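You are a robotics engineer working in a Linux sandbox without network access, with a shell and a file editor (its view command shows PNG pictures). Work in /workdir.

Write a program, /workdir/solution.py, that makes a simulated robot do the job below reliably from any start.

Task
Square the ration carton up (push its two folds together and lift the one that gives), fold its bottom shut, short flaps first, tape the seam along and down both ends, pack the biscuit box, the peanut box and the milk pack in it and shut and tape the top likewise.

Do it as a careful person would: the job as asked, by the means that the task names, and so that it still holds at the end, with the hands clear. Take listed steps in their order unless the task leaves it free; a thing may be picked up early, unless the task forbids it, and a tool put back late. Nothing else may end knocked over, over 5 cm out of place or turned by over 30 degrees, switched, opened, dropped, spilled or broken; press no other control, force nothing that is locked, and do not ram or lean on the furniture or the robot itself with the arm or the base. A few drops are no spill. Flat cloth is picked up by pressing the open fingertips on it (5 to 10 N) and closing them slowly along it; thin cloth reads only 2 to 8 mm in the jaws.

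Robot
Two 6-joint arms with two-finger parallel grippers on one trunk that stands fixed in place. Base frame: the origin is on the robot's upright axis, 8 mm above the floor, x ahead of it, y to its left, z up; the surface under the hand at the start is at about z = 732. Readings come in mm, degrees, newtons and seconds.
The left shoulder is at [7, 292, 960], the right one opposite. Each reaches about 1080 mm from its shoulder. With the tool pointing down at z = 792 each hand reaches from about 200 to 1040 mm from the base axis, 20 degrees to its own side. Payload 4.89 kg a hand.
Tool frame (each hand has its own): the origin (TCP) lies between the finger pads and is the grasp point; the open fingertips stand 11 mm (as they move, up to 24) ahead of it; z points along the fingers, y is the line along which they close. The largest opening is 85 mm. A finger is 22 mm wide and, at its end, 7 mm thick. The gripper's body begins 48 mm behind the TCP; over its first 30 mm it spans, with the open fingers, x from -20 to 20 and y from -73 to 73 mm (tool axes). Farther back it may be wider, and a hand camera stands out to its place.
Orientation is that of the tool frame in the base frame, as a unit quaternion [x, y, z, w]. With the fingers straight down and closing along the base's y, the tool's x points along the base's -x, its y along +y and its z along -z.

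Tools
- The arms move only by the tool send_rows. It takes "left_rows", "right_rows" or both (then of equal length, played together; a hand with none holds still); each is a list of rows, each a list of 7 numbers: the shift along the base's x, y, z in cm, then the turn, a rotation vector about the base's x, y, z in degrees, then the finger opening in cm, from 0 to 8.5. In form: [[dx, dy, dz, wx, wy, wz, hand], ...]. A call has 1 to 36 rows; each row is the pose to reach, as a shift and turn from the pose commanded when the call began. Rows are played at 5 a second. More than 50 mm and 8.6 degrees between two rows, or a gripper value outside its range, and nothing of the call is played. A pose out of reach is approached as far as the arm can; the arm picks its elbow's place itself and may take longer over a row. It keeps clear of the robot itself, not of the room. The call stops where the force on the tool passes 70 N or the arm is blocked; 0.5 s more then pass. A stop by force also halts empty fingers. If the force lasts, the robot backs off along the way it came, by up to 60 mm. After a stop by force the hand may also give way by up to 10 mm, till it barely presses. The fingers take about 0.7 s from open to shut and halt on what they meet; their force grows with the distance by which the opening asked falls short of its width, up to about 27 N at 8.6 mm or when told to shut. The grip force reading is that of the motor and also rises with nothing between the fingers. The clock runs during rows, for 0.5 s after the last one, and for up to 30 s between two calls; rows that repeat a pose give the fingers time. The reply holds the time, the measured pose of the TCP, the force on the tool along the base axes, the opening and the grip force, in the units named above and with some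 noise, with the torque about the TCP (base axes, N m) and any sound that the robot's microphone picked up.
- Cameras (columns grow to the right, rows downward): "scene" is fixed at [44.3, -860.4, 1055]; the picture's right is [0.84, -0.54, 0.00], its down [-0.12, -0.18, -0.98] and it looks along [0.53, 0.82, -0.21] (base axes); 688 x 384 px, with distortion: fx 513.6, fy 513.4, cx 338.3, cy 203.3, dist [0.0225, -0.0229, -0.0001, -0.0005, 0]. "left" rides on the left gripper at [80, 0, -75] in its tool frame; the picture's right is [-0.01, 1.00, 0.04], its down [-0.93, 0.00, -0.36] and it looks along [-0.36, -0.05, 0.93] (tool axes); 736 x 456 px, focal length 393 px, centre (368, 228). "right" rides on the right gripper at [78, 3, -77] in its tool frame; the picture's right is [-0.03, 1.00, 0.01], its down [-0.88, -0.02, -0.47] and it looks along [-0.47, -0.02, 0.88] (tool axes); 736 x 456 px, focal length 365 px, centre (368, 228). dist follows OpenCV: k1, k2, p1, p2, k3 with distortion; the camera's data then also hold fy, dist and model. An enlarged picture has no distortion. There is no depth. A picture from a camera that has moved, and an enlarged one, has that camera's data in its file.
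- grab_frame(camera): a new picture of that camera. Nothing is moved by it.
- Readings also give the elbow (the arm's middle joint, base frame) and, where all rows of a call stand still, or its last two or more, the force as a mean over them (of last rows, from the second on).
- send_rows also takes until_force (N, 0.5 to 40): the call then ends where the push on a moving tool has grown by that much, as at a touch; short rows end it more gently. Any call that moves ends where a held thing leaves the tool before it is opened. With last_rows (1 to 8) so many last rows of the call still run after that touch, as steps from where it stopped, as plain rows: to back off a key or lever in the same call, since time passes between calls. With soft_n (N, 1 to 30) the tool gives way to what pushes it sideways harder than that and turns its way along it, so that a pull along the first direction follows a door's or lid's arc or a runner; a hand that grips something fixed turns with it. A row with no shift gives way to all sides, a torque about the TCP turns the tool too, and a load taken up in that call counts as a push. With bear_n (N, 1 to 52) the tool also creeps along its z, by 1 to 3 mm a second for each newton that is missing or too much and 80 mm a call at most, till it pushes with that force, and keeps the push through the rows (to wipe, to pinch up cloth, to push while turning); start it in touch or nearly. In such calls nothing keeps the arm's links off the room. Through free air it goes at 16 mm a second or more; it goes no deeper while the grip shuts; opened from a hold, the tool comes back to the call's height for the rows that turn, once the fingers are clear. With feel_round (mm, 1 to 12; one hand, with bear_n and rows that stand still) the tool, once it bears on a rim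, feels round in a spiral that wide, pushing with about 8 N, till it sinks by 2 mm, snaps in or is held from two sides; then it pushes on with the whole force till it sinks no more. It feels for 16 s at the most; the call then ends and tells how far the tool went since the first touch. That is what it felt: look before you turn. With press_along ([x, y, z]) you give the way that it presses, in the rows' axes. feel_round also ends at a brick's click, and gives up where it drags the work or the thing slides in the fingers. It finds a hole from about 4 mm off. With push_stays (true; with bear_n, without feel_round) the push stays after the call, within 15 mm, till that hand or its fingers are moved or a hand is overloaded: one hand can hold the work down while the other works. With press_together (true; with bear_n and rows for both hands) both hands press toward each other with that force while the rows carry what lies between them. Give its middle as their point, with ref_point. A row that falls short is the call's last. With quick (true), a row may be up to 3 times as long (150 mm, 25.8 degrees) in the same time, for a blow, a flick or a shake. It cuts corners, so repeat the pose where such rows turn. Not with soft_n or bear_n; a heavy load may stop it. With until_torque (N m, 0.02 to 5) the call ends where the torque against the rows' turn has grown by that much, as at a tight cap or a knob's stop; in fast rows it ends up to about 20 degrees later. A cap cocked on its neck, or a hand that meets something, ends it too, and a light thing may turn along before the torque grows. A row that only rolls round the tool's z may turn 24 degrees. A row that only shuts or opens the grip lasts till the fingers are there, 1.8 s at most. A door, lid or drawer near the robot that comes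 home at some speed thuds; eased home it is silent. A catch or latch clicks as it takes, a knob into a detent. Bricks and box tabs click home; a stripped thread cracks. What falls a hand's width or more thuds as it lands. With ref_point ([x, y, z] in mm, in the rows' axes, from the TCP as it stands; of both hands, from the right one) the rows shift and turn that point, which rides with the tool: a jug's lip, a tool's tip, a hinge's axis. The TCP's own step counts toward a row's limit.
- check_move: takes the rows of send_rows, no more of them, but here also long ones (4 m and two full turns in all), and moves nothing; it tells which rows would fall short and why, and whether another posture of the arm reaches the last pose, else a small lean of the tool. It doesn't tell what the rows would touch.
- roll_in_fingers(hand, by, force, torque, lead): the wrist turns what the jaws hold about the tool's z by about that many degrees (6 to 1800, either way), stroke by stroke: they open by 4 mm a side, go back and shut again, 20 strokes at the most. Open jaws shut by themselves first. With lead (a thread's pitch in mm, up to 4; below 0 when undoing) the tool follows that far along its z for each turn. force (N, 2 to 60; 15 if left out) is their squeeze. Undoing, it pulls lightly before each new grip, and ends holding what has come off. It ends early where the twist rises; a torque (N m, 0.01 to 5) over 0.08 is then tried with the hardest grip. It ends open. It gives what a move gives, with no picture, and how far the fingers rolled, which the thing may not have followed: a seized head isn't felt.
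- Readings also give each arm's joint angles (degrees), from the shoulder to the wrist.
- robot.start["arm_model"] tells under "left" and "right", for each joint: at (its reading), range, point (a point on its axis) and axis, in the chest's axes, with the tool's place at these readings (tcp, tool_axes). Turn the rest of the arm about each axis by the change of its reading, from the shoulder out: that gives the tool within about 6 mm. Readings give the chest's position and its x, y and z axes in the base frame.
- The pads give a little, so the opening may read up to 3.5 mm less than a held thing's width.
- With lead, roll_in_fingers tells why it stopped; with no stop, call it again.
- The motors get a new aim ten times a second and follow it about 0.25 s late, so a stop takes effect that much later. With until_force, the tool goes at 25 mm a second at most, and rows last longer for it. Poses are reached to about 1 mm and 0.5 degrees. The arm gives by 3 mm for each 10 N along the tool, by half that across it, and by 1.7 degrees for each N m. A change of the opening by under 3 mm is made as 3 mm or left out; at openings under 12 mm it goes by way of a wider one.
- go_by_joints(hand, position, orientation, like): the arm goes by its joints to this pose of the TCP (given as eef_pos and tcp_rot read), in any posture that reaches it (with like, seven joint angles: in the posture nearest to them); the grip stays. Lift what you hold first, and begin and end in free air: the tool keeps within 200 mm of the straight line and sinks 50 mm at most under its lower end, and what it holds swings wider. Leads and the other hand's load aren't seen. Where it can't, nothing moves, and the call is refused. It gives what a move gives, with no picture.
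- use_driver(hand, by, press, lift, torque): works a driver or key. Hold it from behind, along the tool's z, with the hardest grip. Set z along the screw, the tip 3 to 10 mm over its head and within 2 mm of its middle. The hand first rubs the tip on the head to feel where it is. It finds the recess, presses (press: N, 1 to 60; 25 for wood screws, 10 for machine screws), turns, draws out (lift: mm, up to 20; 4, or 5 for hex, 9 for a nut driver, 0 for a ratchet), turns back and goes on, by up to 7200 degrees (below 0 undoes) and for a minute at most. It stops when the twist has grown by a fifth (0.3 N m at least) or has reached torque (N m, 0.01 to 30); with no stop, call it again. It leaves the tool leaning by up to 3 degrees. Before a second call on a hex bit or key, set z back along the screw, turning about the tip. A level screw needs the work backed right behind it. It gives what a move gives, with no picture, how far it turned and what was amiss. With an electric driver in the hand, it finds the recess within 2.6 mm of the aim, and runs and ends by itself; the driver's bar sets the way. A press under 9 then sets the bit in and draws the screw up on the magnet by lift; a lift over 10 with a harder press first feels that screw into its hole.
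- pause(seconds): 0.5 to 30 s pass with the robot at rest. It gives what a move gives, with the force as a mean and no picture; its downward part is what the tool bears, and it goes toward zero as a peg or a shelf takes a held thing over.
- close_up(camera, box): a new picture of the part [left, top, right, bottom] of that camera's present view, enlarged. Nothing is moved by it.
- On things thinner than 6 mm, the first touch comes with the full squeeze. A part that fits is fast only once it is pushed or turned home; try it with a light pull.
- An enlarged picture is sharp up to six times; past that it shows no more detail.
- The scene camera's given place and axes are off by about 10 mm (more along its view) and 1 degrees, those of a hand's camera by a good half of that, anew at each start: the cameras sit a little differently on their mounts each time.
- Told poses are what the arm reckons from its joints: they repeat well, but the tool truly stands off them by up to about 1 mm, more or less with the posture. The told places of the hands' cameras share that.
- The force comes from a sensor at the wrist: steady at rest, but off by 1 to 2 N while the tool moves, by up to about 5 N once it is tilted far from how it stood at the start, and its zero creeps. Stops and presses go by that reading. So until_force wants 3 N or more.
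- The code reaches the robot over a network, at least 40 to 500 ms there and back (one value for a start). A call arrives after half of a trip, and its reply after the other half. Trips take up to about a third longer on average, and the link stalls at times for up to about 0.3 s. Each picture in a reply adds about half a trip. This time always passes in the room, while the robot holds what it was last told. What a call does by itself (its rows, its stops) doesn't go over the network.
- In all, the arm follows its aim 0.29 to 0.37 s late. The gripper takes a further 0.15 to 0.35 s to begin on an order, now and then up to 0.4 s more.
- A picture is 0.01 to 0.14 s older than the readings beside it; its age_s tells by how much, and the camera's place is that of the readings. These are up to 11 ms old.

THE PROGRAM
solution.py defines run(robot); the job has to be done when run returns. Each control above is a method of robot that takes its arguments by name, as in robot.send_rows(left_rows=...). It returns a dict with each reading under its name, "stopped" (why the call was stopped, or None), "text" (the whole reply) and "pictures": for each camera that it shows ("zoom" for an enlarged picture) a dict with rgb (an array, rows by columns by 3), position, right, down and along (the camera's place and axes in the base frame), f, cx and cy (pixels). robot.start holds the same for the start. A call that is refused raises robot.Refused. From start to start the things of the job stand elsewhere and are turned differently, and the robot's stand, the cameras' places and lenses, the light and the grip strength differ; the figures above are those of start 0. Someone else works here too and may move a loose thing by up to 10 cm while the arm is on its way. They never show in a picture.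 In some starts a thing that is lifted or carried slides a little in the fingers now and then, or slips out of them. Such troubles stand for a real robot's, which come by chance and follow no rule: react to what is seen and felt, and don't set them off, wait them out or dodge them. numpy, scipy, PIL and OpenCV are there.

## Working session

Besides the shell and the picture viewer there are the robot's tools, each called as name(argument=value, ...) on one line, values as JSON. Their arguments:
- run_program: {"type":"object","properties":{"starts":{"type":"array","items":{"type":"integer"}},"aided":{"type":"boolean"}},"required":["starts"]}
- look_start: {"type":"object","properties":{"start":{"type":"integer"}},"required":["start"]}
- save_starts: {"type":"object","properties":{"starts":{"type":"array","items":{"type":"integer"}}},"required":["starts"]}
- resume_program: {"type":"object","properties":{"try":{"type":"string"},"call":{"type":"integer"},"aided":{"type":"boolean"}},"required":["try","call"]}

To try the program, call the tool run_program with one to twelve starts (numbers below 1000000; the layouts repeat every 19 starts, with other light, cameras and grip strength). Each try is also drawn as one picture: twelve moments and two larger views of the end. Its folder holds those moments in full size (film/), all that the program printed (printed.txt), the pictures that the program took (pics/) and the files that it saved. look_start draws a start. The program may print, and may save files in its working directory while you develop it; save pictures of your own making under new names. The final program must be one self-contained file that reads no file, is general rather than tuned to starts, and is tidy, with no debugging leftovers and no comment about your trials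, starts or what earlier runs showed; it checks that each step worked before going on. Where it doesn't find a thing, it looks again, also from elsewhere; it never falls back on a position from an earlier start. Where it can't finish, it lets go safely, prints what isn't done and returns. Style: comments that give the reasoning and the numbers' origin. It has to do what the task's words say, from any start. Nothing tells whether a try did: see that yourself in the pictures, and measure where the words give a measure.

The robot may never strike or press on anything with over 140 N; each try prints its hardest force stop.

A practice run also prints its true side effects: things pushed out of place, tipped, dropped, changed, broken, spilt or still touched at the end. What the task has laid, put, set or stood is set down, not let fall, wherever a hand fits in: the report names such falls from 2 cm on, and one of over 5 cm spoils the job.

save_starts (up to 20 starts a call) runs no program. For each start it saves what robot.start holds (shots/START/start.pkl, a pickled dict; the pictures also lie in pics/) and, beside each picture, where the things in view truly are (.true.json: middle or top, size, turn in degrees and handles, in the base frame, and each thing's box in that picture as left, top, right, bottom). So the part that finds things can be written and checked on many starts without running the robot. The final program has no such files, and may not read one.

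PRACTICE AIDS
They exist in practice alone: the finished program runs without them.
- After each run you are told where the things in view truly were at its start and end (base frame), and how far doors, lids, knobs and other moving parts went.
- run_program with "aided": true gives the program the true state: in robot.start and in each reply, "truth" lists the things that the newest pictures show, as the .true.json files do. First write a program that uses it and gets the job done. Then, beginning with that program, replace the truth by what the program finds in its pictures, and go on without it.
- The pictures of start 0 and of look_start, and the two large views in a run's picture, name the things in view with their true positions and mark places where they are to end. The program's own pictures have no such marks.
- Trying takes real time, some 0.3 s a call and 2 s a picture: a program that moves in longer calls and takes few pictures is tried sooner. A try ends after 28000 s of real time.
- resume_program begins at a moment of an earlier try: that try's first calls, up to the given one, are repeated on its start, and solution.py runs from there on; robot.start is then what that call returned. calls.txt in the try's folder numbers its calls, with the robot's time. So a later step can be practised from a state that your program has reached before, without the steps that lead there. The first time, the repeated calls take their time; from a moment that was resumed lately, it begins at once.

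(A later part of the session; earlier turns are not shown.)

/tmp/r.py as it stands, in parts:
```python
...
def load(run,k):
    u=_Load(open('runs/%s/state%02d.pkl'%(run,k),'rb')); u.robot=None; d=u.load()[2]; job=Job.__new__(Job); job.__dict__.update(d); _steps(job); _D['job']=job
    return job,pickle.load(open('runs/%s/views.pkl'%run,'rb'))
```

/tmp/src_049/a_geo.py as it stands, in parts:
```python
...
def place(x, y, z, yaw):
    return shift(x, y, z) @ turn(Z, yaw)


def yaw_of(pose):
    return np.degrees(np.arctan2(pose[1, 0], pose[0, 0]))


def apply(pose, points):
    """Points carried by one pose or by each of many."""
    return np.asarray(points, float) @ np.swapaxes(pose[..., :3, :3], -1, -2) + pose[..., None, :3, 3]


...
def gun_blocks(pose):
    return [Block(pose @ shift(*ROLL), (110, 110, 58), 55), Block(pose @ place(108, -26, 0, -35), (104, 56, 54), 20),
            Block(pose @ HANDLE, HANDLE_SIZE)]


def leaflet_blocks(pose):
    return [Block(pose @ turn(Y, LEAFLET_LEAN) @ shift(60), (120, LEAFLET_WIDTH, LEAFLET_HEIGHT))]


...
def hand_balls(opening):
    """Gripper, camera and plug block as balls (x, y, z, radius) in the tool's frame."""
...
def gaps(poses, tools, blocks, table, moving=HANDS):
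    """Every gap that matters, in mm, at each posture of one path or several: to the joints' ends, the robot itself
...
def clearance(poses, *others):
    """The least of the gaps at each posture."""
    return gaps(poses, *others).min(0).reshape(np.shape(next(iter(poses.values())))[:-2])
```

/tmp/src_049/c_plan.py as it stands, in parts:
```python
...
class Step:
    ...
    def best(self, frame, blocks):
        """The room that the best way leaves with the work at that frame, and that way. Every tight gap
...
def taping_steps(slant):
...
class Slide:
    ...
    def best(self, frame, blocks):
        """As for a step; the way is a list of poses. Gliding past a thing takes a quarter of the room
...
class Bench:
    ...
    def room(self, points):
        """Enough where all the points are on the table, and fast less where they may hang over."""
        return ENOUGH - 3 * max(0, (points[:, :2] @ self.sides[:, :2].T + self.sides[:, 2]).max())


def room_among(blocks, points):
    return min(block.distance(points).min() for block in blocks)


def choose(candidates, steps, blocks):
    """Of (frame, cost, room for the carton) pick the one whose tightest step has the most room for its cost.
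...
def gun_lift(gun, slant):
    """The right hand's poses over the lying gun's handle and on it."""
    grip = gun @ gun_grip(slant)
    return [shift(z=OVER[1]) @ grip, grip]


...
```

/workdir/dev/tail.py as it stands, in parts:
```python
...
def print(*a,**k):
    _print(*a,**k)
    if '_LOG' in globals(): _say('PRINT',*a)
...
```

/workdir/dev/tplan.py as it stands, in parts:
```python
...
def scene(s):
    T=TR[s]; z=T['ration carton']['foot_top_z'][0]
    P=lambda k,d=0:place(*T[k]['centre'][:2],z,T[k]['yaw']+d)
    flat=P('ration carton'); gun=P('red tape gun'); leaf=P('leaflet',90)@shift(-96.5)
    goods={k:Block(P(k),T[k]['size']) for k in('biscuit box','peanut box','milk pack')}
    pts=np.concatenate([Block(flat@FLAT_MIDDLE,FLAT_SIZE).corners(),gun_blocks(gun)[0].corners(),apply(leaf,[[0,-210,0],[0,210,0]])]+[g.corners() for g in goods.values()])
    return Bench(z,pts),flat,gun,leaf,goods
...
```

```bash
cd /workdir && cat src/b_paths.py
```

```text
# ------------------------------------------------------------------------------------ the paths
# Each path is a list of (left pose, right pose) in the frame of the flat or of the standing carton.

def finger(x, y, z, azimuth, tilt, opening=SHUT, edge=-PAD):
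    """The pose with one edge of the fingertips at a point. The camera faces that azimuth and the wrist
    leans toward it, so edge -PAD leads in a push and edge +PAD is the lowest."""
    return place(x, y, z, azimuth) @ turn(Y, tilt) @ turn(X, 180) @ shift(-edge, 0, -tip_ahead(opening))


def mirrored(pose):
    """The right hand's pose, and the left one's opposite it."""
    return [turn(Z, 180) @ pose, pose]


def drag_grip(axis, tilt):
    """Two fingertips on the flat, far enough apart to turn it against the table's friction."""
    return FLAT_MIDDLE @ turn(Z, axis) @ np.array(mirrored(finger(100, 0, 2 * BOARD, 0, tilt, edge=PAD)))


def fold_grip(push, height=0.0):
    """The fingers' edges at the flat's two folds. Flat faces would clamp both layers and lock it; an
    edge low on the fold that stays and one high on the fold that gives make it buckle open."""
    return [finger(-LENGTH / 2 + push, 0, 3 + height, 180, 6), finger(LENGTH / 2 + WIDTH - push, 0, 9 + height, 0, 15)]


def opened_to(angle):
    """The fingers in both folds with the short walls at that angle. The push that starts the opening
    fades out; past square the lower fold rises too, so that the hands stay apart."""
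    push = np.interp(angle, (5, 10, 20, 30, 50, 90), (9, 7, 4, 2, 0, -1))
    low_tilt, high_tilt = np.interp(angle, (55, 88), (6, 27)), np.interp(angle, (45, 85), (15, 30))
    rock = max(np.degrees((2 * PAD * sind(low_tilt) - 2.3) / LENGTH), angle - 88)
    pivot = np.array([LENGTH / 2, 0, 3.3])
    low = pivot + LENGTH * (Z * sind(rock) - X * cosd(rock))
    high = pivot + WIDTH * (X * cosd(angle - rock) + Z * sind(angle - rock))
    inward = push * (high - low) / norm(high - low)
    return [finger(*(low + inward), 180, low_tilt), finger(*(high - inward), 0, high_tilt)]


def off_folds():
    """Straight out of the folds: back along the arc the fingers would drag the carton with them."""
    return [[finger(-118, 0, 12, 180, 27), finger(125, 0, 150, 0, 30)],
            [finger(-135, 0, 30, 180, 30), finger(150, 0, 155, 0, 30)],
            [finger(-140, 0, 130, 180, 30), finger(150, 0, 190, 0, 30)]]


SQUEEZE_OPENING = 70.0      # four fingertips that far apart carry the carton's weight without twisting


def quarter_turn(half, profile, way, lean, tilt):
    """Squeeze two opposite walls, half from the middle along x, and roll the carton by 90 degrees about x
    in that way (1 or -1). profile holds its corners (y, z) round the walls' middle; lean shifts the
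    wrists' sweep. Returns the parts: approach, squeeze, carry and set down, let go."""
    def hands(angle, gap, air):
        height = max(-(y * sind(way * angle) + z * cosd(way * angle)) for y, z in profile) + air
        frame = shift(z=height) @ turn(X, way * (angle - 45) + lean)
        return [frame @ pose for pose in mirrored(finger(half + gap, 0, 0, 0, tilt, SQUEEZE_OPENING))]

    grip = -4                                           # the arms' give makes about 12 N of this
    return ([hands(0, 25, 70), hands(0, 22, 0)], [hands(0, grip, 0)],
            [hands(angle, grip, 14) for angle in range(0, 91, 10)] + [hands(90, grip, air) for air in (9, 4, 0.5)],
            [hands(90, 6, 0.5), hands(90, 22, 3), hands(90, 30, 70)])


TUBE_PROFILE = list(itertools.product((-SPAN, SPAN), (-SIDE, SIDE)))


def turn_over_parts(second, way, lean, tilt):
    """One of the two quarter turns, end over end and held by the long walls, that bring the top up."""
    lying = itertools.product((way * SPAN, -way * HEIGHT / 2), (-END, END))
    inverted = itertools.product((-END, END), (-SPAN, HEIGHT / 2))
    return [turn(Z, 90) @ np.array(part) for part in quarter_turn(SIDE, list(lying if second else inverted), way, lean, tilt)]


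def flap_pinch(rim, azimuth, roll, tilt):
    """One hand's grip on the upright flap at that azimuth."""
    out = (SIDE if azimuth % 180 else END) - BOARD / 2
    return turn(Z, azimuth) @ finger(out, 0, rim + FLAP - 30, roll, tilt, edge=0)


def on_flap(wall, crease, angle, tilt):
    """A finger pushing the flap at +x inward to that angle from upright. On a flap that leans outward
    it follows the free edge; after that it bears 55 mm from the crease, for a light push."""
    radius, hinge = 55, wall - BOARD / 2
    if angle < 0:
        return finger(hinge + 2 - FLAP * sind(angle), 0, crease + FLAP * cosd(angle) + radius - FLAP, 0, tilt)
    edge = -PAD
    if angle + tilt > 90:       # now the finger's other edge bears; it slides outward to keep clear of the wall
        edge, radius = PAD, np.interp(angle, (100, 145), (radius - 2 * PAD, 48))
    return finger(hinge - radius * sind(angle) + BOARD / 2 * cosd(angle), 0,
                  crease + radius * cosd(angle) + BOARD / 2 * sind(angle), 0, min(tilt, 166 - angle), edge=edge)


def short_flaps_at(rim, angle, swap, left_tilt, right_tilt):
    return [turn(Z, azimuth + 180 * swap) @ on_flap(END, rim - SHORT_DROP, angle, tilt)
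            for azimuth, tilt in ((180, left_tilt), (0, right_tilt))]


def long_flaps_at(rim, angle, tilt):
    return mirrored(turn(Z, 90) @ on_flap(SIDE, rim, angle, tilt))


def spread_at(angle, tilt):
    """Both long top flaps pushed outward from inside."""
    radius = 58
    return mirrored(finger(0, SIDE - BOARD / 2 + radius * sind(angle) - BOARD / 2 * cosd(angle),
                           RIM_UPRIGHT + radius * cosd(angle) + BOARD / 2 * sind(angle), 90, tilt, edge=PAD))


def goods_grip(size, azimuth, pitch, offset):
    """The tool's pose in the frame of a box or pack. The wrist pitches away from the camera, so that
    camera and plug block both fit between the carton's long walls; a tall pack is taken a little deeper."""
    return turn(Z, azimuth) @ shift(offset, 0, size[2] - (8 if size[2] > 60 else -1)) @ turn(Y, -pitch) @ turn(X, 180)


OVER = (100.0, 75.0)        # how far over its grip a hand waits: for the goods, and for the gun
OVER_SLOT = 195.0           # that far over its slot a thing clears the upright flaps


def box_drag(size, azimuth, tilt):
    """The fingertips on the middle of a box's top."""
    return finger(0, 0, size[2], azimuth, tilt, edge=PAD * np.sign(tilt))


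def goods_slot(end, azimuth):
    """Where a thing is let go in the carton: in the middle (end 0), or crosswise at an end (1 or -1). The
    knuckles keep the tool 70 mm from an end wall, so there it leans inward and the box is set down on an edge."""
    lean = 13 * end
    return shift(55 * end, 0, BOARD + abs(end) * (SHORT_DROP + 5)) @ turn(Y, -lean) @ turn(Z, azimuth)


def top_of(rim):
    """Height of the shut long flaps' outer face."""
    return rim + 2.5


def straddle(rim, along, azimuth, tilt, depth=0.0):
    """The open left hand with one finger on each long flap."""
    return finger(along, 0, top_of(rim) - depth, azimuth, tilt, OPEN, PAD)


def steady(rim, along, tilt, depth=0.0):
    """The open left hand on its own flap, beside the tape, to hold the carton against the roller."""
    return finger(along, -50, top_of(rim) - depth, -90, tilt, OPEN, PAD)


def gun_grip(slant):
    """The tool's pose in the gun's frame: across the handle, the wrist slanted toward the butt. The grip
    is as near to the heavy roll as the fingers, and the camera behind the butt, allow."""
    return shift(np.interp(slant, (30, 45), (-48, -61)), HANDLE[1, 3], ROLLER[2]) @ turn(Y, 180 - slant) @ shift(z=-12)


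def butt_grip(slant, roll):
    """Likewise, but so near to the butt that the gun can swing through between the fingers. A slant
    of over 90 degrees comes from the plate's side."""
    return shift(-116, HANDLE[1, 3], ROLLER[2]) @ turn(Y, 180 - slant) @ shift(z=-5) @ turn(Z, roll)


def gun_hoisting(lie, roll, slant, ahead):
    """From over the butt of a gun that lies in that way, down to it and up until the gun hangs from the upright hand."""
    return [shift(part * ahead, 0, height) @ lie @ butt_grip(90 + lie[2, 2] * ((1 - part) * slant - 90), roll)
            for part, height in ((0, OVER[1]), (0, 0), (0.15, 120), (0.5, 240), (1, 310))]


def gun_laying(roll, slant):
    """Stand the hanging gun on its nose and lower the butt to just over the table, which pivots the gun
    between the pads. Any steeper at the outset, the nose would jam."""
    path = [NOSE @ turn(Y, elevation) @ inv(NOSE) @ butt_grip(angle, roll) for elevation, angle in np.linspace((62, 90), (4, slant), 9)]
    return [shift(z=50) @ path[0], *path]


def gun_at(along, height, elevation):
    """The upright gun with its roller's axis over the seam. It runs toward +x and its handle rises
    from there by the elevation."""
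    return shift(along, 0, height) @ turn(Y, 180 - elevation) @ turn(X, -90) @ shift(*np.negative(ROLLER))


TAB = 56.0                  # how far down each end wall the roller goes; the leaflet shows about half way
AT_WALL = END + ROLLER_RADIUS
BLADE_CLEAR, CUT = 44.0, 53.0   # elevations: the blade just clears the last wall, and it bites
HANDOVER = -20.0            # where the roller waits, with enough tape down to hold both flaps
ON_SEAM, ON_END = 8.0, 7.0  # the tape sticks from about 4 N on, and a moving sensor is off by up to 2 N


def gun_on(end, height, elevation, force):
    """Where to send the gun for its roller to bear on the far (-1) or the near (1) end wall. The roller is on
    a long lever: it gives by 2 mm a newton across the gun and by 0.25 along it. From about 6 N on the
    fingers yield too, which takes up any error in the wall's place."""
    normal, axis = np.array([end, 0]), np.array([cosd(elevation), sind(elevation)])
    give = force * (2 * normal - 1.75 * (normal @ axis) * axis)
    return gun_at(*((end * AT_WALL, height) - give), elevation)


def tape_start(rim, elevation):
    """The gun's way from over the seam to the foot of the strip."""
    top = top_of(rim)
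    return [gun_at(HANDOVER - 10, top + 70, elevation), gun_at(HANDOVER - 10, top + 24, elevation),
            gun_at(-AT_WALL - 14, top + 28, elevation), gun_at(-AT_WALL - 14, top - TAB, elevation)]


def tape_end(rim):
    """The gun's way off the carton after the cut."""
    top = top_of(rim)
    return [gun_at(AT_WALL + 16, top - TAB + 4, CUT), gun_at(AT_WALL + 16, top + 20, 62), gun_at(AT_WALL, top + 70, 75)]
```

```bash
cd /workdir && cat dev/tB.py dev/all.sh; sed -n 1,60p dev/lay.py | cut -c1-220; sed -n '/^def arm_balls/,$p' src/a_geo.py
```

```text
__name__='x'
exec(open('/workdir/dev/tplan.py').read())
f=lambda F:'(%d,%d,%d)'%(F[0,3],F[1,3],yaw_of(F))
for s in map(int,sys.argv[1:]):
    t=time.time(); bench,flat,gun,leaf,goods=scene(s); blocks=gun_blocks(gun)+leaflet_blocks(leaf)+list(goods.values())
    wa,A,ways=plan_erecting(bench,flat,1,blocks); t1=time.time()
    w,B,ways,sl=plan_work(bench,A,gun,blocks); t2=time.time()
    st={**closing_steps(),**taping_steps(sl),'slide':Slide(A,CARTON_FOOT,180)}
    R=[(plan_filling(bench,B,list(zip(goods.values(),e)),blocks),e) for e in ((1,-1,0),(-1,1,0))]
    (wc,route),ends=max(R,key=lambda r:r[0][0]-12*bool(r[0][1])); C=route[-1] if route else B
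    pickle.dump((A,B,sl,wa,w,C,wc),open('/workdir/dev/B%d.pkl'%s,'wb'))
    print(s,'A %.0f B %.0f'%(wa,w),f(B),sl,st['tape end'].best(B,blocks)[1][-1],{k:round(r) for k,v in st.items() if (r:=v.best(B,blocks)[0])<16},'C',[round(r[0][0]-12) for r in R],f(C) if route else 'stay',[round(plan_packing(g,e,C,[b for b in blocks if b is not g]+opened_carton(C))[0]) for g,e in zip(goods.values(),ends)],'%.0f %.0f %.0f s'%(t1-t,t2-t1,time.time()-t2),flush=True)
export OMP_NUM_THREADS=1; cd /workdir
(python3 $1 0 2 4 6 8 12 14 16 18 > /tmp/a.txt 2>&1 & python3 $1 1 3 5 7 9 11 13 15 17 > /tmp/b.txt 2>&1; wait); sort -n /tmp/a.txt /tmp/b.txt
import json,glob
def truth(s):
    T={}
    for f in glob.glob(f'/workdir/shots/{s}/**/*.true.json',recursive=True):
        d=json.load(open(f))
        d=d if isinstance(d,list) else d.get('things',d)
        for t in d: T[t['name']]=t
    return T
if __name__=='__main__':
  for s in range(19):
    T=truth(s)
    print(s,' '.join('%s(%d,%d)%d'%(n,*T[k]['centre'][:2],T[k]['yaw']) for n,k in (('C','ration carton'),('G','red tape gun'),('L','leaflet'),('b','biscuit box'),('p','peanut box'),('m','milk pack')) if k in T))
def arm_balls(hand, poses, tool):
    """Solve the elbow-up posture along one path or several. Returns, for one pose after the other, the balls of
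    arm and tool and what is left to the joints' ends and to the robot's own body, a degree counting as 3 mm."""
    def dot(a, b):
        return (a * b).sum(1)

    side, base = (1 if hand == "left" else -1), ARM_BASE[hand]
    length, poses = poses.shape[-3], poses.reshape(-1, 4, 4)
    x, z = poses[:, :3, 0], poses[:, :3, 2]
    wrist = poses[:, :3, 3] - WRIST_TO_TCP * z
    out = wrist - base
    pan = np.arctan2(out[:, 1], out[:, 0]) + side * np.arcsin(np.minimum(1, WRIST_SIDE / norm(out[:, :2], axis=1)))
    ahead = np.stack([np.cos(pan), np.sin(pan), 0 * pan], 1)
    across = np.cross(Z, ahead)
    link = np.cross(z, across)
    link /= norm(link, axis=1, keepdims=True) + 1e-9
    knuckle = wrist - WRIST_LINK * link
    far, high = dot(knuckle - base, ahead), knuckle[:, 2] - base[2]
    stretch = np.hypot(far, high)
    bend = np.arccos(np.clip((stretch ** 2 - UPPER_ARM ** 2 - FOREARM ** 2) / (2 * UPPER_ARM * FOREARM), -1, 1))
    lift = np.arctan2(far, high) - np.arctan2(FOREARM * np.sin(bend), UPPER_ARM + FOREARM * np.cos(bend))
    elbow = base + UPPER_ARM * (ahead * np.sin(lift)[:, None] + Z * np.cos(lift)[:, None])
    pitch = np.degrees(lift + bend + np.arctan2(link[:, 2], dot(link, ahead)))
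    swing = np.degrees(np.arccos(abs(dot(z, across)).clip(0, 1)))
    roll = np.degrees(np.unwrap(np.arctan2(dot(x, np.cross(link, z)), -dot(x, link)).reshape(-1, length))).ravel()

    inner, cuff = -side * 138 * across, knuckle + side * 127 * across
    links = [(base + inner, elbow + inner, 55, 8), (elbow + inner / 2, elbow, 55, 2), (elbow, cuff, 42, 9),
             (cuff, knuckle, 44, 4), (knuckle - 25 * link, wrist, 44, 4), (wrist - 45 * z, wrist, 42, 1)]
    balls = np.concatenate([np.linspace(a, b, n, axis=1) for a, b, _, n in links] + [apply(poses, tool[:, :3])], 1)
    radii = np.concatenate([[r] * n for _, _, r, n in links] + [tool[:, 3]])

    # The body: a mast behind the middle, the bench under both arms, and the arm's own foot.
    mast = norm(balls[..., :2] - (-35, 0), axis=2) - 50
    bench = np.maximum(balls[..., 0] - 175, balls[..., 2] - 800)
    foot = np.maximum(norm(balls[..., :2] - base[:2], axis=2) - 65, balls[..., 2] - 1030)
    foot[:, :FORE_BALLS] = np.inf
    spare = [1.5 * (810 - stretch), stretch - 152, 3 * (swing - 18), 3 * (170 - abs(roll)), 3 * (165 - abs(pitch - 103)),
             (np.minimum.reduce([mast, bench, foot]) - radii).min(1),
             ball_gap(balls[:, :UPPER_BALLS], radii[:UPPER_BALLS], balls[:, ARM_BALLS:], radii[ARM_BALLS:], LINK_MARGIN)]
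    return balls, radii, spare


def gaps(poses, tools, blocks, table, moving=HANDS):
    """Every gap that matters, in mm, at each posture of one path or several: to the joints' ends, the robot itself
    and the things. poses and tools are dicts by hand; a hand that is not moving only counts as being in the other's way."""
    spare, arms = [], []
    for hand in poses:
        balls, radii, own = arm_balls(hand, np.asarray(poses[hand]), tools[hand])
        arms.append((balls, radii))
        if hand in moving:
            low, low_radii = balls[:, FORE_BALLS - 3:], radii[FORE_BALLS - 3:]
            spare += own + [(balls[:, :ARM_BALLS, 2] - radii[:ARM_BALLS]).min(1) - table]
            spare += [(block.distance(low) - low_radii).min(1) for block in blocks]
    if len(arms) == 2:
        (a, ra), (b, rb) = arms
        spare.append(ball_gap(a, ra, b, rb, LINK_MARGIN * (np.minimum.outer(range(len(ra)), range(len(rb))) < ARM_BALLS)))
    return np.array(spare)


def clearance(poses, *others):
    """The least of the gaps at each posture."""
    return gaps(poses, *others).min(0).reshape(np.shape(next(iter(poses.values())))[:-2])
```

```bash
cd /workdir && cat > dev/t29.py <<'E'
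__name__='x'
exec(open('/workdir/dev/tplan.py').read())
f=lambda F:'(%d,%d,%d)'%(F[0,3],F[1,3],yaw_of(F))
NM=['stretch','near','swing','roll','pitch','body','self','table']
def why(st,F,blocks,opt):
    k=st.options.index(opt); P=F@st.paths[k]
    g=gaps({h:P[:,j] for j,h in enumerate(st.tools)},st.tools,blocks,F[2,3]); names=[h[0]+':'+n for h in st.tools for n in NM+['blk%d'%i for i in range(len(blocks))]]+['arms']
    return ' '.join('%s=%.0f@%d'%(names[i],g[i].min(),g[i].argmin()) for i in np.argsort(g.min(1))[:2])
for s in map(int,sys.argv[1:]):
    bench,flat,gun,leaf,goods=scene(s); blocks=gun_blocks(gun)+leaflet_blocks(leaf)+list(goods.values())
    A,B,sl,*_=pickle.load(open('/workdir/dev/B%d.pkl'%s,'rb'))
    print(s,f(B),sl,'gun',f(gun),len(gun_blocks(gun)),'reach',[round(10+clearance({"right": gun_lift(gun, k)}, {"right": hand_balls(50)}, [], bench.height).min()) for k in(45,30,15,0)])
    for slant in (45,30,15):
        st=taping_steps(slant)['tape end']; out=[]
        for el in (26,32,38,44):
            st.limits=np.array([35 if o[-1]==el else -500 for o in st.options]); r,o=st.best(B,blocks); out.append('%d: %s'%(el,why(st,B,blocks,o)))
        print('  ',slant,' | '.join(out))
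E
python3 dev/t29.py 8 12 17
```

```text
8 (504,-288,-149) 30 gun (538,-613,19) 3 reach [91, 115, 115, 115]
   45 26: r:self=-55@4 r:body=48@0 | 32: r:self=-51@4 r:body=56@1 | 38: r:self=-34@4 r:body=68@1 | 44: r:self=-11@4 arms=77@2
   30 26: r:self=-22@4 r:body=59@0 | 32: r:self=-20@4 r:body=71@0 | 38: r:self=-9@4 arms=77@2 | 44: r:self=0@4 arms=77@2
   15 26: r:self=-7@3 r:body=59@0 | 32: r:self=-5@3 r:body=71@0 | 38: r:self=-2@4 arms=77@2 | 44: r:self=5@4 arms=77@2
12 (528,-168,-160) 15 gun (417,-499,14) 3 reach [-88, -46, 9, 70]
   45 26: r:self=-98@0 r:near=-26@4 | 32: r:self=-98@4 r:body=-3@2 | 38: r:self=-74@4 r:body=-26@3 | 44: r:self=-30@4 r:body=-19@1
   30 26: r:self=-100@3 r:near=1@4 | 32: r:self=-72@4 r:body=22@4 | 38: r:self=-43@4 r:body=36@4 | 44: r:self=-9@4 l:blk6=45@3
   15 26: r:self=-54@4 l:blk6=45@3 | 32: r:self=-40@3 l:blk6=45@3 | 38: r:self=-18@4 l:blk6=45@3 | 44: r:self=5@4 l:blk6=45@3
17 (528,-120,-160) 30 gun (516,-553,-26) 3 reach [-18, 42, 96, 115]
   45 26: r:self=-106@3 r:near=-28@4 | 32: r:self=-104@4 r:near=3@4 | 38: r:body=-53@4 r:self=-51@4 | 44: r:body=-24@3 r:self=-4@4
   30 26: r:self=-74@3 r:near=-20@4 | 32: r:self=-48@4 r:body=3@4 | 38: r:self=-21@4 r:body=24@4 | 44: r:self=13@4 r:body=42@4
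   15 26: r:self=-52@4 r:near=45@4 | 32: r:self=-30@4 l:blk6=46@3 | 38: r:self=1@4 l:blk6=46@3 | 44: r:self=28@4 l:blk6=46@3
```

```bash
cd /workdir && cat > dev/t30.py <<'E'
exec(open('/workdir/dev/t29.py').read().split('for s in map')[0])
_cs=closing_steps
for s in map(int,sys.argv[1:]):
    bench,flat,gun,leaf,goods=scene(s); blocks=gun_blocks(gun)+leaflet_blocks(leaf)+list(goods.values())
    A,B,sl,*_=pickle.load(open('/workdir/dev/B%d.pkl'%s,'rb'))
    print(s,'leaf',f(leaf),[f(g.pose) for g in goods.values()])
    cand=[]
    for x, y, yaw in itertools.product(range(360, 841, 24), range(-480, 133, 24), range(120, 301, 10)):
        there = place(x, y, bench.height, yaw); room = min(bench.room(apply(there, CARTON_FOOT)),room_among(blocks,apply(there,CARTON_FOOT)))
        if room>5: cand.append((there,0,room))
    for slant in (45,30,15):
      for drop in ((),('over','spread')):
        st={**taping_steps(slant),**{k:v for k,v in _cs().items() if k not in drop}}
        w,F,ways=choose(cand,st,blocks)
        print('  ',slant,drop,'%.0f'%w,f(F),ways['tape end'][-1],{k:why(v,F,blocks,ways[k]).split()[0] for k,v in st.items() if v.best(F,blocks)[0]<14},'over %.0f'%_cs()['over'].best(F,blocks)[0],flush=True)
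E
export OMP_NUM_THREADS=1; (python3 dev/t30.py 8 17 > /tmp/a.txt & python3 dev/t30.py 12 > /tmp/b.txt; wait); cat /tmp/a.txt /tmp/b.txt
```

```text
8 leaf (637,-190,18) ['(295,42,102)', '(484,-13,70)', '(392,218,155)']
   45 () -6 (504,-312,-149) 44.0 {'tape end': 'r:self=3@4', 'tape start': 'r:blk3=12@4', 'over': 'l:swing=-1@0', 'short': 'l:stretch=-6@0'} over -1
   45 ('over', 'spread') 22 (480,-240,-130) 26 {} over -51
   30 () -3 (504,-288,-149) 44.0 {'tape end': 'r:self=0@4', 'tape start': 'r:blk3=6@4', 'over': 'r:roll=-3@7'} over -3
   30 ('over', 'spread') 12 (480,-264,-140) 32 {'tape end': 'r:self=18@3', 'tape start': 'arms=14@1'} over -29
   15 () -13 (504,-240,-149) 44.0 {'tape end': 'r:self=-13@4', 'tape start': 'arms=-12@1', 'over': 'r:blk3=-2@9'} over -2
   15 ('over', 'spread') -13 (432,-144,140) 44.0 {'tape end': 'r:pitch=2@4', 'long': 'r:near=-13@2'} over -37
17 leaf (685,-191,-14) ['(571,226,-110)', '(406,87,162)', '(559,4,-70)']
   45 () 6 (528,-144,160) 26 {'tape end': 'r:near=10@5', 'tape start': 'r:blk3=10@4', 'over': 'l:blk6=6@14'} over 6
   45 ('over', 'spread') 24 (504,-288,-140) 26 {} over -74
   30 () 1 (480,-120,140) 38 {'tape end': 'r:body=13@0', 'over': 'l:blk6=1@14'} over 1
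   30 ('over', 'spread') 21 (528,-240,-140) 26 {} over -46
   15 () 1 (480,-120,140) 44.0 {'tape end': 'r:pitch=12@4', 'over': 'l:blk6=1@14'} over 1
   15 ('over', 'spread') 10 (552,-120,-149) 32 {'tape end': 'r:self=14@3', 'tape start': 'r:blk3=11@4'} over -9
12 leaf (663,-273,-4) ['(447,98,138)', '(590,196,-171)', '(530,24,-23)']
   45 () 6 (504,-120,160) 26 {'over': 'l:blk6=6@14', 'long': 'l:blk6=12@2'} over 6
   45 ('over', 'spread') 22 (480,-240,-130) 26 {} over -51
   30 () 3 (528,-120,140) 32 {'tape end': 'r:body=23@4', 'over': 'r:near=3@0'} over 3
   30 ('over', 'spread') 18 (504,-264,-140) 26 {} over -51
   15 () 3 (528,-120,140) 38 {'tape end': 'r:body=5@4', 'over': 'r:near=3@0'} over 3
   15 ('over', 'spread') 5 (456,-96,140) 38 {'tape end': 'r:body=6@4', 'long': 'r:near=10@2'} over -7
```

```bash
cd /workdir; cat src/f_scene.py; grep -n "^ROLL\|^HANDLE\|^NOSE\|^GUN_BALLS\|^ARM_BASE\|^PAD\|^ON_ROLL" -A0 src/*.py; sed -n '/^def gun_blocks/,/^def hand_balls/p' src/a_geo.py; sed -n '/^def outline/,/^$/p;/^def apart/,/^$/p' src/a_geo.py; cat dev/tplan.py | head -24
```

```text
# ------------------------------------------------------------------------------------ the scene

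OTHER = {"left": "right", "right": "left"}


def nearer_hand(point):
    """The gun lies far out on the right; for all else the left arm has the freer side."""
    return "left" if point[1] > -200 else "right"


class Scene:
    """Where the things are, kept up to date by looking."""

    def __init__(self, hands):
        self.hands = hands
        self.table = 738.0          # the stated height, good to 10 mm until it has been seen and felt
        self.pose, self.sizes, self.blocks = {}, {}, {}
        self.shapes = {name: faces[0] for name, faces in FACES.items()}
        self.fallen = set()         # what has slipped from a hand and may now lie anywhere, on any face
        self.calibration = None     # the views of the flat, and its pose in them

    def obstacles(self, *without):
        return [block for name, blocks in self.blocks.items() if name not in without for block in blocks]

    def travel(self, goals, *without, **options):
        self.hands.travel(goals, self.obstacles(*without), self.table, **options)

    def look(self, **wishes):
        """A view by each hand named, as (target, wish for the viewpoint). An idle hand makes way. If the arms
        cannot get there they try roomier poses, and at worst look from where they are."""
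        for enough in (30, 90):
            poses = {hand: self.hands.aim[hand] if len(self.hands.load[hand]) else PARKED[hand] for hand in HANDS}
            for hand, (target, wish) in wishes.items():
                poses[hand] = self.hands.viewpoint(hand, target, wish, poses[OTHER[hand]], self.obstacles(), self.table, enough)
            with contextlib.suppress(OutOfReach):
                self.travel({hand: poses[hand] for hand in HANDS if not len(self.hands.load[hand])}, opening=SHUT)
                break
        return [self.hands.view(hand) for hand in wishes]

    def look_with_both(self, target, azimuth, tilt, distance, roll):
        """The wish is for the left hand; the right one mirrors it."""
        return self.look(left=(target, (azimuth, tilt, distance, roll)), right=(target, (-azimuth, tilt, distance, -roll)))

    def look_round(self, hand, target, *wishes):
        """Views by one hand, each (azimuth from the arm's foot, tilt, distance)."""
        foot = np.degrees(np.arctan2(*(ARM_BASE[hand] - target)[1::-1]))
        return [self.look(**{hand: (target, (foot + azimuth, tilt, distance, foot + azimuth))})[0]
                for azimuth, tilt, distance in wishes]

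    def keep(self, name, pose, sizes=()):
        self.pose[name], self.sizes[name] = pose, sizes
        makers = {"gun": gun_blocks, "leaflet": leaflet_blocks}
        self.blocks[name] = makers[name](pose) if name in makers else [Block(pose.copy(), sizes)]

    def keep_carton(self, shape, pose, sizes=None):
        corners = np.concatenate([corners for _, corners in shape.solids(*(shape.sizes if sizes is None else sizes))])
        low, high = corners.min(0), corners.max(0)
        self.shapes["carton"], self.pose["carton"], self.sizes["carton"] = shape, pose, sizes
        self.blocks["carton"] = [Block(pose @ shift(*(low + high)[:2] / 2), (*(high - low)[:2], high[2]))]

    def survey(self):
        """Find everything. Until the leaflet is known, the hands stay above its height."""
        self.blocks["unknown"] = [Block(place(850, -150, self.table, 0), (1200, 1800, 255))]
        self.hands.grip(HANDS, SHUT)
        views = []
        for ahead, apart in ((520, 200), (830, 200), (380, 80), (680, 380)):
            views += self.look(**{hand: ((ahead, side * apart - 180, self.table), (180, 20, 560, 180))
                                  for hand, side in zip(HANDS, (1, -1))})
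            flat, score = spot(views, FLAT.patches, self.table, (650, -150), 480, range(0, 360, 6))
            if len(views) > 2 and score > 0.4:
                break
        else:
            raise Trouble("the flat carton was not found")

        # Seen from several sides and with the wrists rolled, the flat shows how the cameras really sit.
        middle = (flat @ FLAT_MIDDLE)[:3, 3]
        for wish in ((140, 28, 540, 230), (110, 38, 560, 120), (80, 22, 470, 20), (150, 20, 310, 150)):
            views += self.look_with_both(middle, *wish)
        flat, _, _ = settle(views, FLAT, flat, rise=15, reaches=(30, 16, 8, 4), cameras=list(self.hands.cameras.values()))
        self.table, self.calibration = flat[2, 3], (views[:], flat.copy())
        self.keep_carton(FLAT, flat)

        self.find_leaflet(views, middle)
        self.blocks["unknown"] = [Block(place(850, -150, self.table, 0), (1200, 1800, 110))]
        for name in FACES:
            self.search(name, views, middle, 560)
        del self.blocks["unknown"]

    def find_leaflet(self, views, middle):
        """It stands somewhere behind the work. The views that this takes are added to those given."""
        for side in (0, -250, 250):
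            views += self.look_with_both(middle + (300, side, 60), 160, 35, 600, 170)
            leaflet, score = spot(views, LEAFLET.patches, self.table, middle, 520, range(-90, 91, 3), self.blocks["carton"])
            if score > 0.3:
                return self.keep("leaflet", leaflet)
        raise Trouble("the leaflet, which the arms have to keep clear of, was not found")

    def set_table(self, height):
        """Take over the height that was felt, which also tells how far forward the cameras sit."""
        if self.calibration:
            (views, flat), self.calibration = self.calibration, None
            settle(views, FLAT, shift(z=height - flat[2, 3]) @ flat, cameras=list(self.hands.cameras.values()))
        for pose in list(self.pose.values()) + [block.pose for block in self.obstacles()]:
            pose[2, 3] += height - self.table
        self.table = height

    def bench(self):
        under = [block.corners() for name in ("carton", *FACES) for block in self.blocks[name][:1]]
        return Bench(self.table, np.vstack(under + [apply(self.pose["leaflet"], outline(0, LEAFLET_WIDTH))]))

    def faces(self, name):
        return FACES[name] if name in self.fallen else [self.shapes[name]]

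    def search(self, name, views, middle, reach):
        """Spot a small thing in the views so far, within reach of a point, and confirm it from close by;
        failing that, look over more of the table."""
        wrong = []
        for azimuth in (90, -90, 135, 45, -45, -135):
            taken = self.obstacles("unknown", "leaflet", name) + wrong[-2:]
            pose, score = max((spot(views, shape.patches, self.table, middle, reach, range(0, shape.period, 10), taken)
                               for shape in self.faces(name)), key=lambda result: result[1])
            if score > FAINT and self.locate(name, pose):
                return
            wrong.append(Block(pose, (90, 90, 60)))
            target = middle + 0.68 * reach * (X * cosd(azimuth) + Y * sind(azimuth))
            views += self.look_round(nearer_hand(target), target, (0, 35, 480))
        raise Trouble(f"the {name} was not found")

    def locate(self, name, near):
        """Measure a small thing from close by. Tells whether it is there, within 130 mm of that pose."""
        target, taken = near[:3, 3] + 30 * Z, self.obstacles("unknown", "leaflet", name)
        hand, distance = nearer_hand(target), 400 if name == "gun" else 300
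        views, best, enough = [], (None, None, 0), 0.42 if name == "gun" else 0.55
        for sides in (((50, 38), (-50, 38), (0, 10)), ((0, 45), (110, 30), (-110, 30))):
            views += self.look_round(hand, target, *[(*side, distance) for side in sides])
            # The newest views alone tell more if it was moved meanwhile.
            for some, shape in itertools.product({len(views), 3}, self.faces(name)):
                best = max(best, (*find(views[-some:], shape, self.table, target, 130, taken), shape), key=lambda result: result[2])
            if best[2] > 0.7:
                break
        if best[2] > enough:
            self.keep(name, *best[:2])
            self.shapes[name] = best[3]
            self.fallen.discard(name)
        return best[2] > enough

    def locate_carton(self, *others):
        """Measure the carton, which the last step has left about as it is known to be, or in one of the other shapes."""
        expected, views = self.pose["carton"], []
        for wish in ((120, 40, 480, 120), (165, 35, 540, 165), (70, 35, 540, 70)):
            views += self.look_with_both(self.blocks["carton"][0].corners().mean(0), *wish)
            found = [(self.shapes["carton"], *settle(views, self.shapes["carton"], expected))]
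            if found[0][3] < 0.6:
                yaws = yaw_of(expected) + np.arange(-60, 61, 6)
                found += [(shape, *find(views[-4:], shape, self.table, expected[:3, 3], 150, yaws=yaws))
                          for shape in (self.shapes["carton"], *others)]
            shape, pose, sizes, support = max(found, key=lambda result: result[3])
            if support > (0.6 if len(views) < 6 else 0.4):
                return self.keep_carton(shape, pose, sizes)
        raise Trouble("the carton does not look as it should")

    def find_again(self, name):
        if name == "carton":
            self.locate_carton()
        elif name in self.fallen or not self.locate(name, self.pose[name]):
            last = self.pose[name][:3, 3]
            self.search(name, self.look_round(nearer_hand(last), last, (30, 25, 520), (-30, 25, 520)), last, 340)

    def still_there(self, name, hands):
        """How well the cameras of those hands, from where they are, see a thing in its known place."""
        views, shape, known = [self.hands.view(hand) for hand in hands], self.shapes[name], self.pose[name]
        pose, _, support = settle(views, shape, known, self.sizes[name], reaches=(8, 4))
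        if name in GOODS:           # a box that has moved lengthwise still fits with its long edges
            elsewhere, _, better = find(views, shape, self.table, known[:3, 3], 110, self.obstacles("leaflet", name))
            pose = elsewhere if better > support + 0.05 else pose
        return support if norm((pose - known)[:3, 3]) < 9 else 0.0

    def glance(self, name):
        """See that a small thing is where it was, and find it again if not."""
        target = self.pose[name][:3, 3] + 30 * Z
        hand = nearer_hand(target)
        self.look_round(hand, target, (0, 25, 320))
        if self.still_there(name, [hand]) < 0.5:
            self.find_again(name)

    def lies_in_carton(self, name):
        middle = self.pose["carton"][:3, 3]
        views = self.look_round(nearer_hand(middle), middle + 30 * Z, (60, 10, 440), (-60, 10, 440))
        return any(spot(views, shape.patches, self.table + 2 * BOARD, middle, 70, range(0, 180, 10))[1] > 3 * FAINT for shape in FACES[name])

    def looks_bare(self, rim):
        """Whether the far end, the seam or the near end is seen to lack tape."""
        carton, top, yaw = self.pose["carton"], top_of(rim), yaw_of(self.pose["carton"])
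        far, near = apply(carton, [(-END - 65, 0, top - 20), (END, 0, top - 20)])
        views = self.look(right=(far, (yaw + 180, 15, 190, yaw + 90))) + self.look(left=(near, (yaw, 45, 270, yaw - 60)))
        down = top - np.linspace(12, 56, 8)
        return any(bare_share(views, carton, points, normal) > 0.25 for points, normal in (
            ([(-END, 0, z) for z in down], -X), ([(x, 0, top) for x in np.linspace(-95, 95, 20)], Z), ([(END, 0, z) for z in down], X)))

src/a_geo.py:131:ROLL, ROLL_RADIUS, HUB_RADIUS, ROLL_TOP = (36.0, 9.5), 54.5, 38.0, 54.0
src/a_geo.py:132:ROLLER, ROLLER_RADIUS, TAPE_WIDTH = (141.0, -50.0, 28.0), 12.5, 48.0
src/a_geo.py:133:HANDLE, HANDLE_SIZE = shift(-87, -18, 13), (127.0, 21.0, 30.0)
src/a_geo.py:134:GUN_BALLS = np.array([[36, 9, 28, 58], [95, -22, 28, 34], [135, -44, 28, 29], [-132, -18, 28, 22]], float)
src/a_geo.py:135:NOSE = shift(ROLLER[0] + ROLLER_RADIUS, ROLLER[1])
src/a_geo.py:136:ON_ROLL = shift(z=2 * ROLLER[2]) @ turn(X, 180)          # as it may lie after a fall
--
src/a_geo.py:162:ARM_BASE = {"left": np.array([60.0, 420.0, 960.0]), "right": np.array([60.0, -420.0, 960.0])}
--
src/a_geo.py:166:PAD = 11.0                                              # half a finger's width
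def gun_blocks(pose):
    return [Block(pose @ shift(*ROLL), (110, 110, 58), 55), Block(pose @ place(108, -26, 0, -35), (104, 56, 54), 20),
            Block(pose @ HANDLE, HANDLE_SIZE)]


def leaflet_blocks(pose):
    return [Block(pose @ turn(Y, LEAFLET_LEAN) @ shift(60), (120, LEAFLET_WIDTH, LEAFLET_HEIGHT))]


def outline(length, width, z=0.0, count=6):
    """Points round a level rectangle."""
    ring = np.array([[1, 1], [-1, 1], [-1, -1], [1, -1], [1, 1]]) * [length / 2, width / 2]
    points = np.concatenate([np.linspace(a, b, count, endpoint=False) for a, b in zip(ring, ring[1:])])
    return np.c_[points, np.full(len(points), z)]


# ------------------------------------------------------------------------------------- the arms

# Link lengths and places are those of robot.start["arm_model"]; the radii wrap the visible shells.
UPPER_ARM, FOREARM, WRIST_SIDE, WRIST_LINK, WRIST_TO_TCP = 425.0, 392.0, 134.0, 100.0, 242.0
ARM_BASE = {"left": np.array([60.0, 420.0, 960.0]), "right": np.array([60.0, -420.0, 960.0])}
UPPER_BALLS, FORE_BALLS, ARM_BALLS = 8, 19, 28          # where each part ends in an arm's list of balls
LINK_MARGIN = 30.0                                      # what the controller keeps round a link; grippers may come closer
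OPEN, SHUT = 85.0, 0.0
PAD = 11.0                                              # half a finger's width


def tip_ahead(opening):
    """How far the fingertips stand ahead of the TCP; the linkage draws them back as it opens."""
    return np.interp(opening, (0, 22, 45, 65, 85), (24.2, 24, 22, 18, 11))


def hand_balls(opening):
def apart(a, b, mm, degrees):
    step, spin = difference(a, b)
    return norm(step) > mm or norm(spin) > degrees

def outline(length, width, z=0.0, count=6):
    """Points round a level rectangle."""
    ring = np.array([[1, 1], [-1, 1], [-1, -1], [1, -1], [1, 1]]) * [length / 2, width / 2]
    points = np.concatenate([np.linspace(a, b, count, endpoint=False) for a, b in zip(ring, ring[1:])])
    return np.c_[points, np.full(len(points), z)]

import sys,time,pickle
exec(''.join(open('/workdir/src/'+f).read() for f in('a_geo.py','b_paths.py','c_plan.py')))
TR=pickle.load(open('/workdir/dev/truths.pkl','rb'))
def scene(s):
    T=TR[s]; z=T['ration carton']['foot_top_z'][0]
    P=lambda k,d=0:place(*T[k]['centre'][:2],z,T[k]['yaw']+d)
    flat=P('ration carton'); gun=P('red tape gun'); leaf=P('leaflet',90)@shift(-96.5)
    goods={k:Block(P(k),T[k]['size']) for k in('biscuit box','peanut box','milk pack')}
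    pts=np.concatenate([Block(flat@FLAT_MIDDLE,FLAT_SIZE).corners(),gun_blocks(gun)[0].corners(),apply(leaf,[[0,-210,0],[0,210,0]])]+[g.corners() for g in goods.values()])
    return Bench(z,pts),flat,gun,leaf,goods
if __name__=='__main__':
  for s in map(int,sys.argv[1:]):
    bench,flat,gun,leaf,goods=scene(s); blocks=gun_blocks(gun)+leaflet_blocks(leaf)+list(goods.values())
    f=lambda F:'(%d,%d,%d)'%(F[0,3],F[1,3],yaw_of(F))
    t=time.time(); w,A,ways=plan_erecting(bench,flat,1,blocks); print(s,f(flat),'A %.0f'%w,f(A),'%.0fs'%(time.time()-t),end=' ')
    t=time.time(); w,B,ways,sl=plan_work(bench,A,gun,np.array([g.pose[:3,3]+10*Z for g in goods.values()]),blocks); print('B %.0f'%w,f(B),sl,'%.0fs'%(time.time()-t),end=' ')
    st={**closing_steps(),**taping_steps(sl)}; print({k:round(r) for k,v in st.items() if (r:=v.best(B,blocks)[0])<16},end=' ')
    cb=[Block(B,(2*END,2*SIDE,184)),Block(B@shift(z=135),(2*END,2*SIDE+100,30))]
    print('pick',[round(plan_packing(g.pose,g.size,e,B,cb+[b for b in blocks if b is not g])[0]) for g,e in zip(goods.values(),(1,-1,0))],flush=True)
```

```bash
cd /workdir && cat dev/t27.py | cut -c1-260; python3 -c "
import pickle
print([(s,pickle.load(open('dev/B%d.pkl'%s,'rb'))[2],round(pickle.load(open('dev/B%d.pkl'%s,'rb'))[4])) for s in range(19) if s!=10])"
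```

```text
__name__='x'
exec(open('/workdir/dev/tplan.py').read())
import json
np.set_printoptions(suppress=True,precision=0,linewidth=170)
def back(f,px):
    j=json.load(open(f)); d=np.array(j['along'])+np.array(j['right'])*(px[0]-j['cx'])/j['f']+np.array(j['down'])*(px[1]-j['cy'])/j['f']
    return (j['position']+d*(749-j['position'][2])/d[2])[:2]
bench,flat,gun,leaf,goods=scene(10); print(Block(flat@FLAT_MIDDLE,FLAT_SIZE).corners()[::2,:2],leaf[:2,3],yaw_of(leaf))
blocks=leaflet_blocks(leaf)+list(goods.values())
names='stretch fold swing roll pitch body self table leaf bisc pea milk'.split()
def why(st,F):
    r,way=st.best(F,blocks); P=F@st.paths[st.options.index(way)]
    G=gaps({h:P[:,k] for k,h in enumerate(st.tools)},st.tools,blocks,F[2,3]).min(1); N=[h[0]+'.'+n for h in st.tools for n in names]+['arms']
    return ' '.join('%s %.0f'%(N[i],G[i]) for i in np.argsort(G)[:3] if G[i]<25)

src=open('/workdir/src/c_plan.py').read()
gun=place(1040,-380,gun[2,3],10)
for tag,rep,nomilk in [('fine',1,0),('nomilk',0,1)][int(sys.argv[1]):][:1]:
    if nomilk: blocks[3]=Block(place(2000,0,749,0),(1,1,1))
    if rep: exec(src.replace('range(360, 841, 24), range(-360, 61, 24), range(160, 261, 10)','range(684, 881, 12), range(-264, 13, 12), range(140, 261, 10)'))
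    wa,A,ways=plan_erecting(bench,flat,1,blocks); print(tag,'A',wa,A[:2,3],yaw_of(A),{k:why(v,A) for k,v in erecting_steps(1).items()})
    w,B,ways,sl=plan_work(bench,A,gun,blocks); print(tag,'B',w,B[:2,3],yaw_of(B),sl,'bench',bench.room(apply(B,CARTON_FOOT)),{k:why(v,B) for k,v in {**closing_steps(),**taping_steps(sl)}.items()})
[(0, 45, 7), (1, 45, 13), (2, 45, 20), (3, 30, 8), (4, 45, 18), (5, 45, 3), (6, 45, 9), (7, 45, 7), (8, 30, -3), (9, 30, 9), (11, 45, 24), (12, 15, 1), (13, 45, 30), (14, 45, 13), (15, 45, 20), (16, 45, 21), (17, 30, 1), (18, 45, 23)]
```

```bash
cd /workdir && grep -n "slant" src/d_vision.py src/e_hands.py src/f_scene.py src/g_job.py dev/tail.py | cut -c1-170; sed -n '/^class Block/,/^def /p' src/a_geo.py | head -24; sed -n '/^def refine/,/^$/p' src/a_geo.py; sed -n '81,120p' dev/tail.py | cut -c1-200; for r in runs/050_* runs/049_*; do a=$(grep -m1 "fit survey" $r/log.txt | sed -E 's/.*\(([^ ]+) ([^ ]+) ([^ ]+) [^ ]+\) \[.*/\3/'); b=$(grep -m1 "# table" $r/log.txt | awk '{print $4}'); echo -n "$a/$b "; done
```

```text
src/g_job.py:14:        self.bench = self.order = self.slant = self.work_place = self.turning = None
src/g_job.py:252:        room, _, ways, self.slant = plan_work(self.bench, self.carton, scene.pose["gun"], scene.obstacles("carton"))
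src/g_job.py:255:        self.steps.update(taping_steps(self.slant))
src/g_job.py:439:        hands, scene, grip = self.hands, self.scene, gun_grip(self.slant)
dev/tail.py:73:    job.steps={**closing_steps(),**(erecting_steps(job.order) if job.order else {}),**(taping_steps(job.slant) if job.slant is not None else {})}
class Block:
    """A cuboid of that size standing on the origin of its pose; its upright edges may be rounded."""

    def __init__(self, pose, size, rounding=0.0):
        self.pose, self.size, self.rounding = pose, np.asarray(size, float), rounding

    def distance(self, points):
        x, y, z = np.moveaxis(abs((points - self.pose[:3, 3]) @ self.pose[:3, :3] - self.size * Z / 2) - self.size / 2, -1, 0)
        return past_corner(past_corner(x + self.rounding, y + self.rounding) - self.rounding, z)

    def corners(self):
        return apply(self.pose, self.size * list(itertools.product((-.5, .5), (-.5, .5), (0, 1))))


# ----------------------------------------------------------------------------------- the things

# The carton is a standard slotted case; the creases hinge at the board's inner face.
LENGTH, WIDTH, HEIGHT, BOARD, FLAP = 210.0, 140.0, 114.5, 3.5, 71.0
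END, SIDE = LENGTH / 2 + BOARD, WIDTH / 2 + BOARD       # from its middle to the walls' outer faces
CREASE = 55.5                                           # from its middle to a long flap's crease
SHORT_DROP = 4.0                                        # the short flaps hinge that much lower
SPAN = CREASE + FLAP                                    # from its middle to the open flaps' edges
RIM_INVERTED, RIM_UPRIGHT = SPAN + CREASE, HEIGHT / 2 + CREASE      # upper creases over the table
# The flat's frame lies under the middle of its lower long wall, x toward the fold that gives,
def refine(path, mm, degrees):
    """Fill in a path of pose tuples so that no step is longer than given; the first is left out."""
    fine = []
    for here, there in zip(path, path[1:]):
        sizes = [max(norm(s) / mm, norm(r) / degrees) for s, r in map(difference, here, there)]
        count = max(1, int(np.ceil(max(sizes) - 1e-6)))
        fine += [[blend(a, b, (k + 1) / count) for a, b in zip(here, there)] for k in range(count)]
    return fine

def _new_stages(job):
    def wrapped(k,name,f):
        def new():
            if _D['n']>950: raise KeyboardInterrupt
            if _D.get('k')==k: return f()
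            _D['k']=k
            job.hands.reading={a:b for a,b in job.hands.reading.items() if a not in('pictures','truth','arm_model','text')}
            _Save(open('state%02d.pkl'%k,'wb')).dump((k,_D['n'],{a:b for a,b in job.__dict__.items() if a!='steps'}))
            _say('STAGE',k,name)
            if k>=_STOP: raise KeyboardInterrupt
            f()
        return name,new
    return [wrapped(k,*s) for k,s in enumerate(_stages(job))][_D['first']:]
Job.__init__=_new_init; Job.stages=_new_stages
_run=run
def run(robot):
    global _LOG
    _LOG=open('log.txt','w',buffering=1); t=_time.time()
    try: _run(robot)
    except KeyboardInterrupt: pass
    except Exception: _tb.print_exc()
    job=_D.pop('job'); h,s=job.hands,job.scene
    _D.update(casts={k:c.casts for k,c in h.cameras.items()},error={k:c.error for k,c in h.cameras.items()},pose=s.pose,sizes=s.sizes)
    _pk.dump(_D,open('views.pkl','wb')); print('real',round(_time.time()-t))
742.2/740.6 734.5/734.8 736.2/734.4 738.1/738.7 738.2/740.3 738.2/739.2 730.0/731.6 742.5/742.6 743.6/741.8 740.8/740.9 749.6/ 751.3/ 
```

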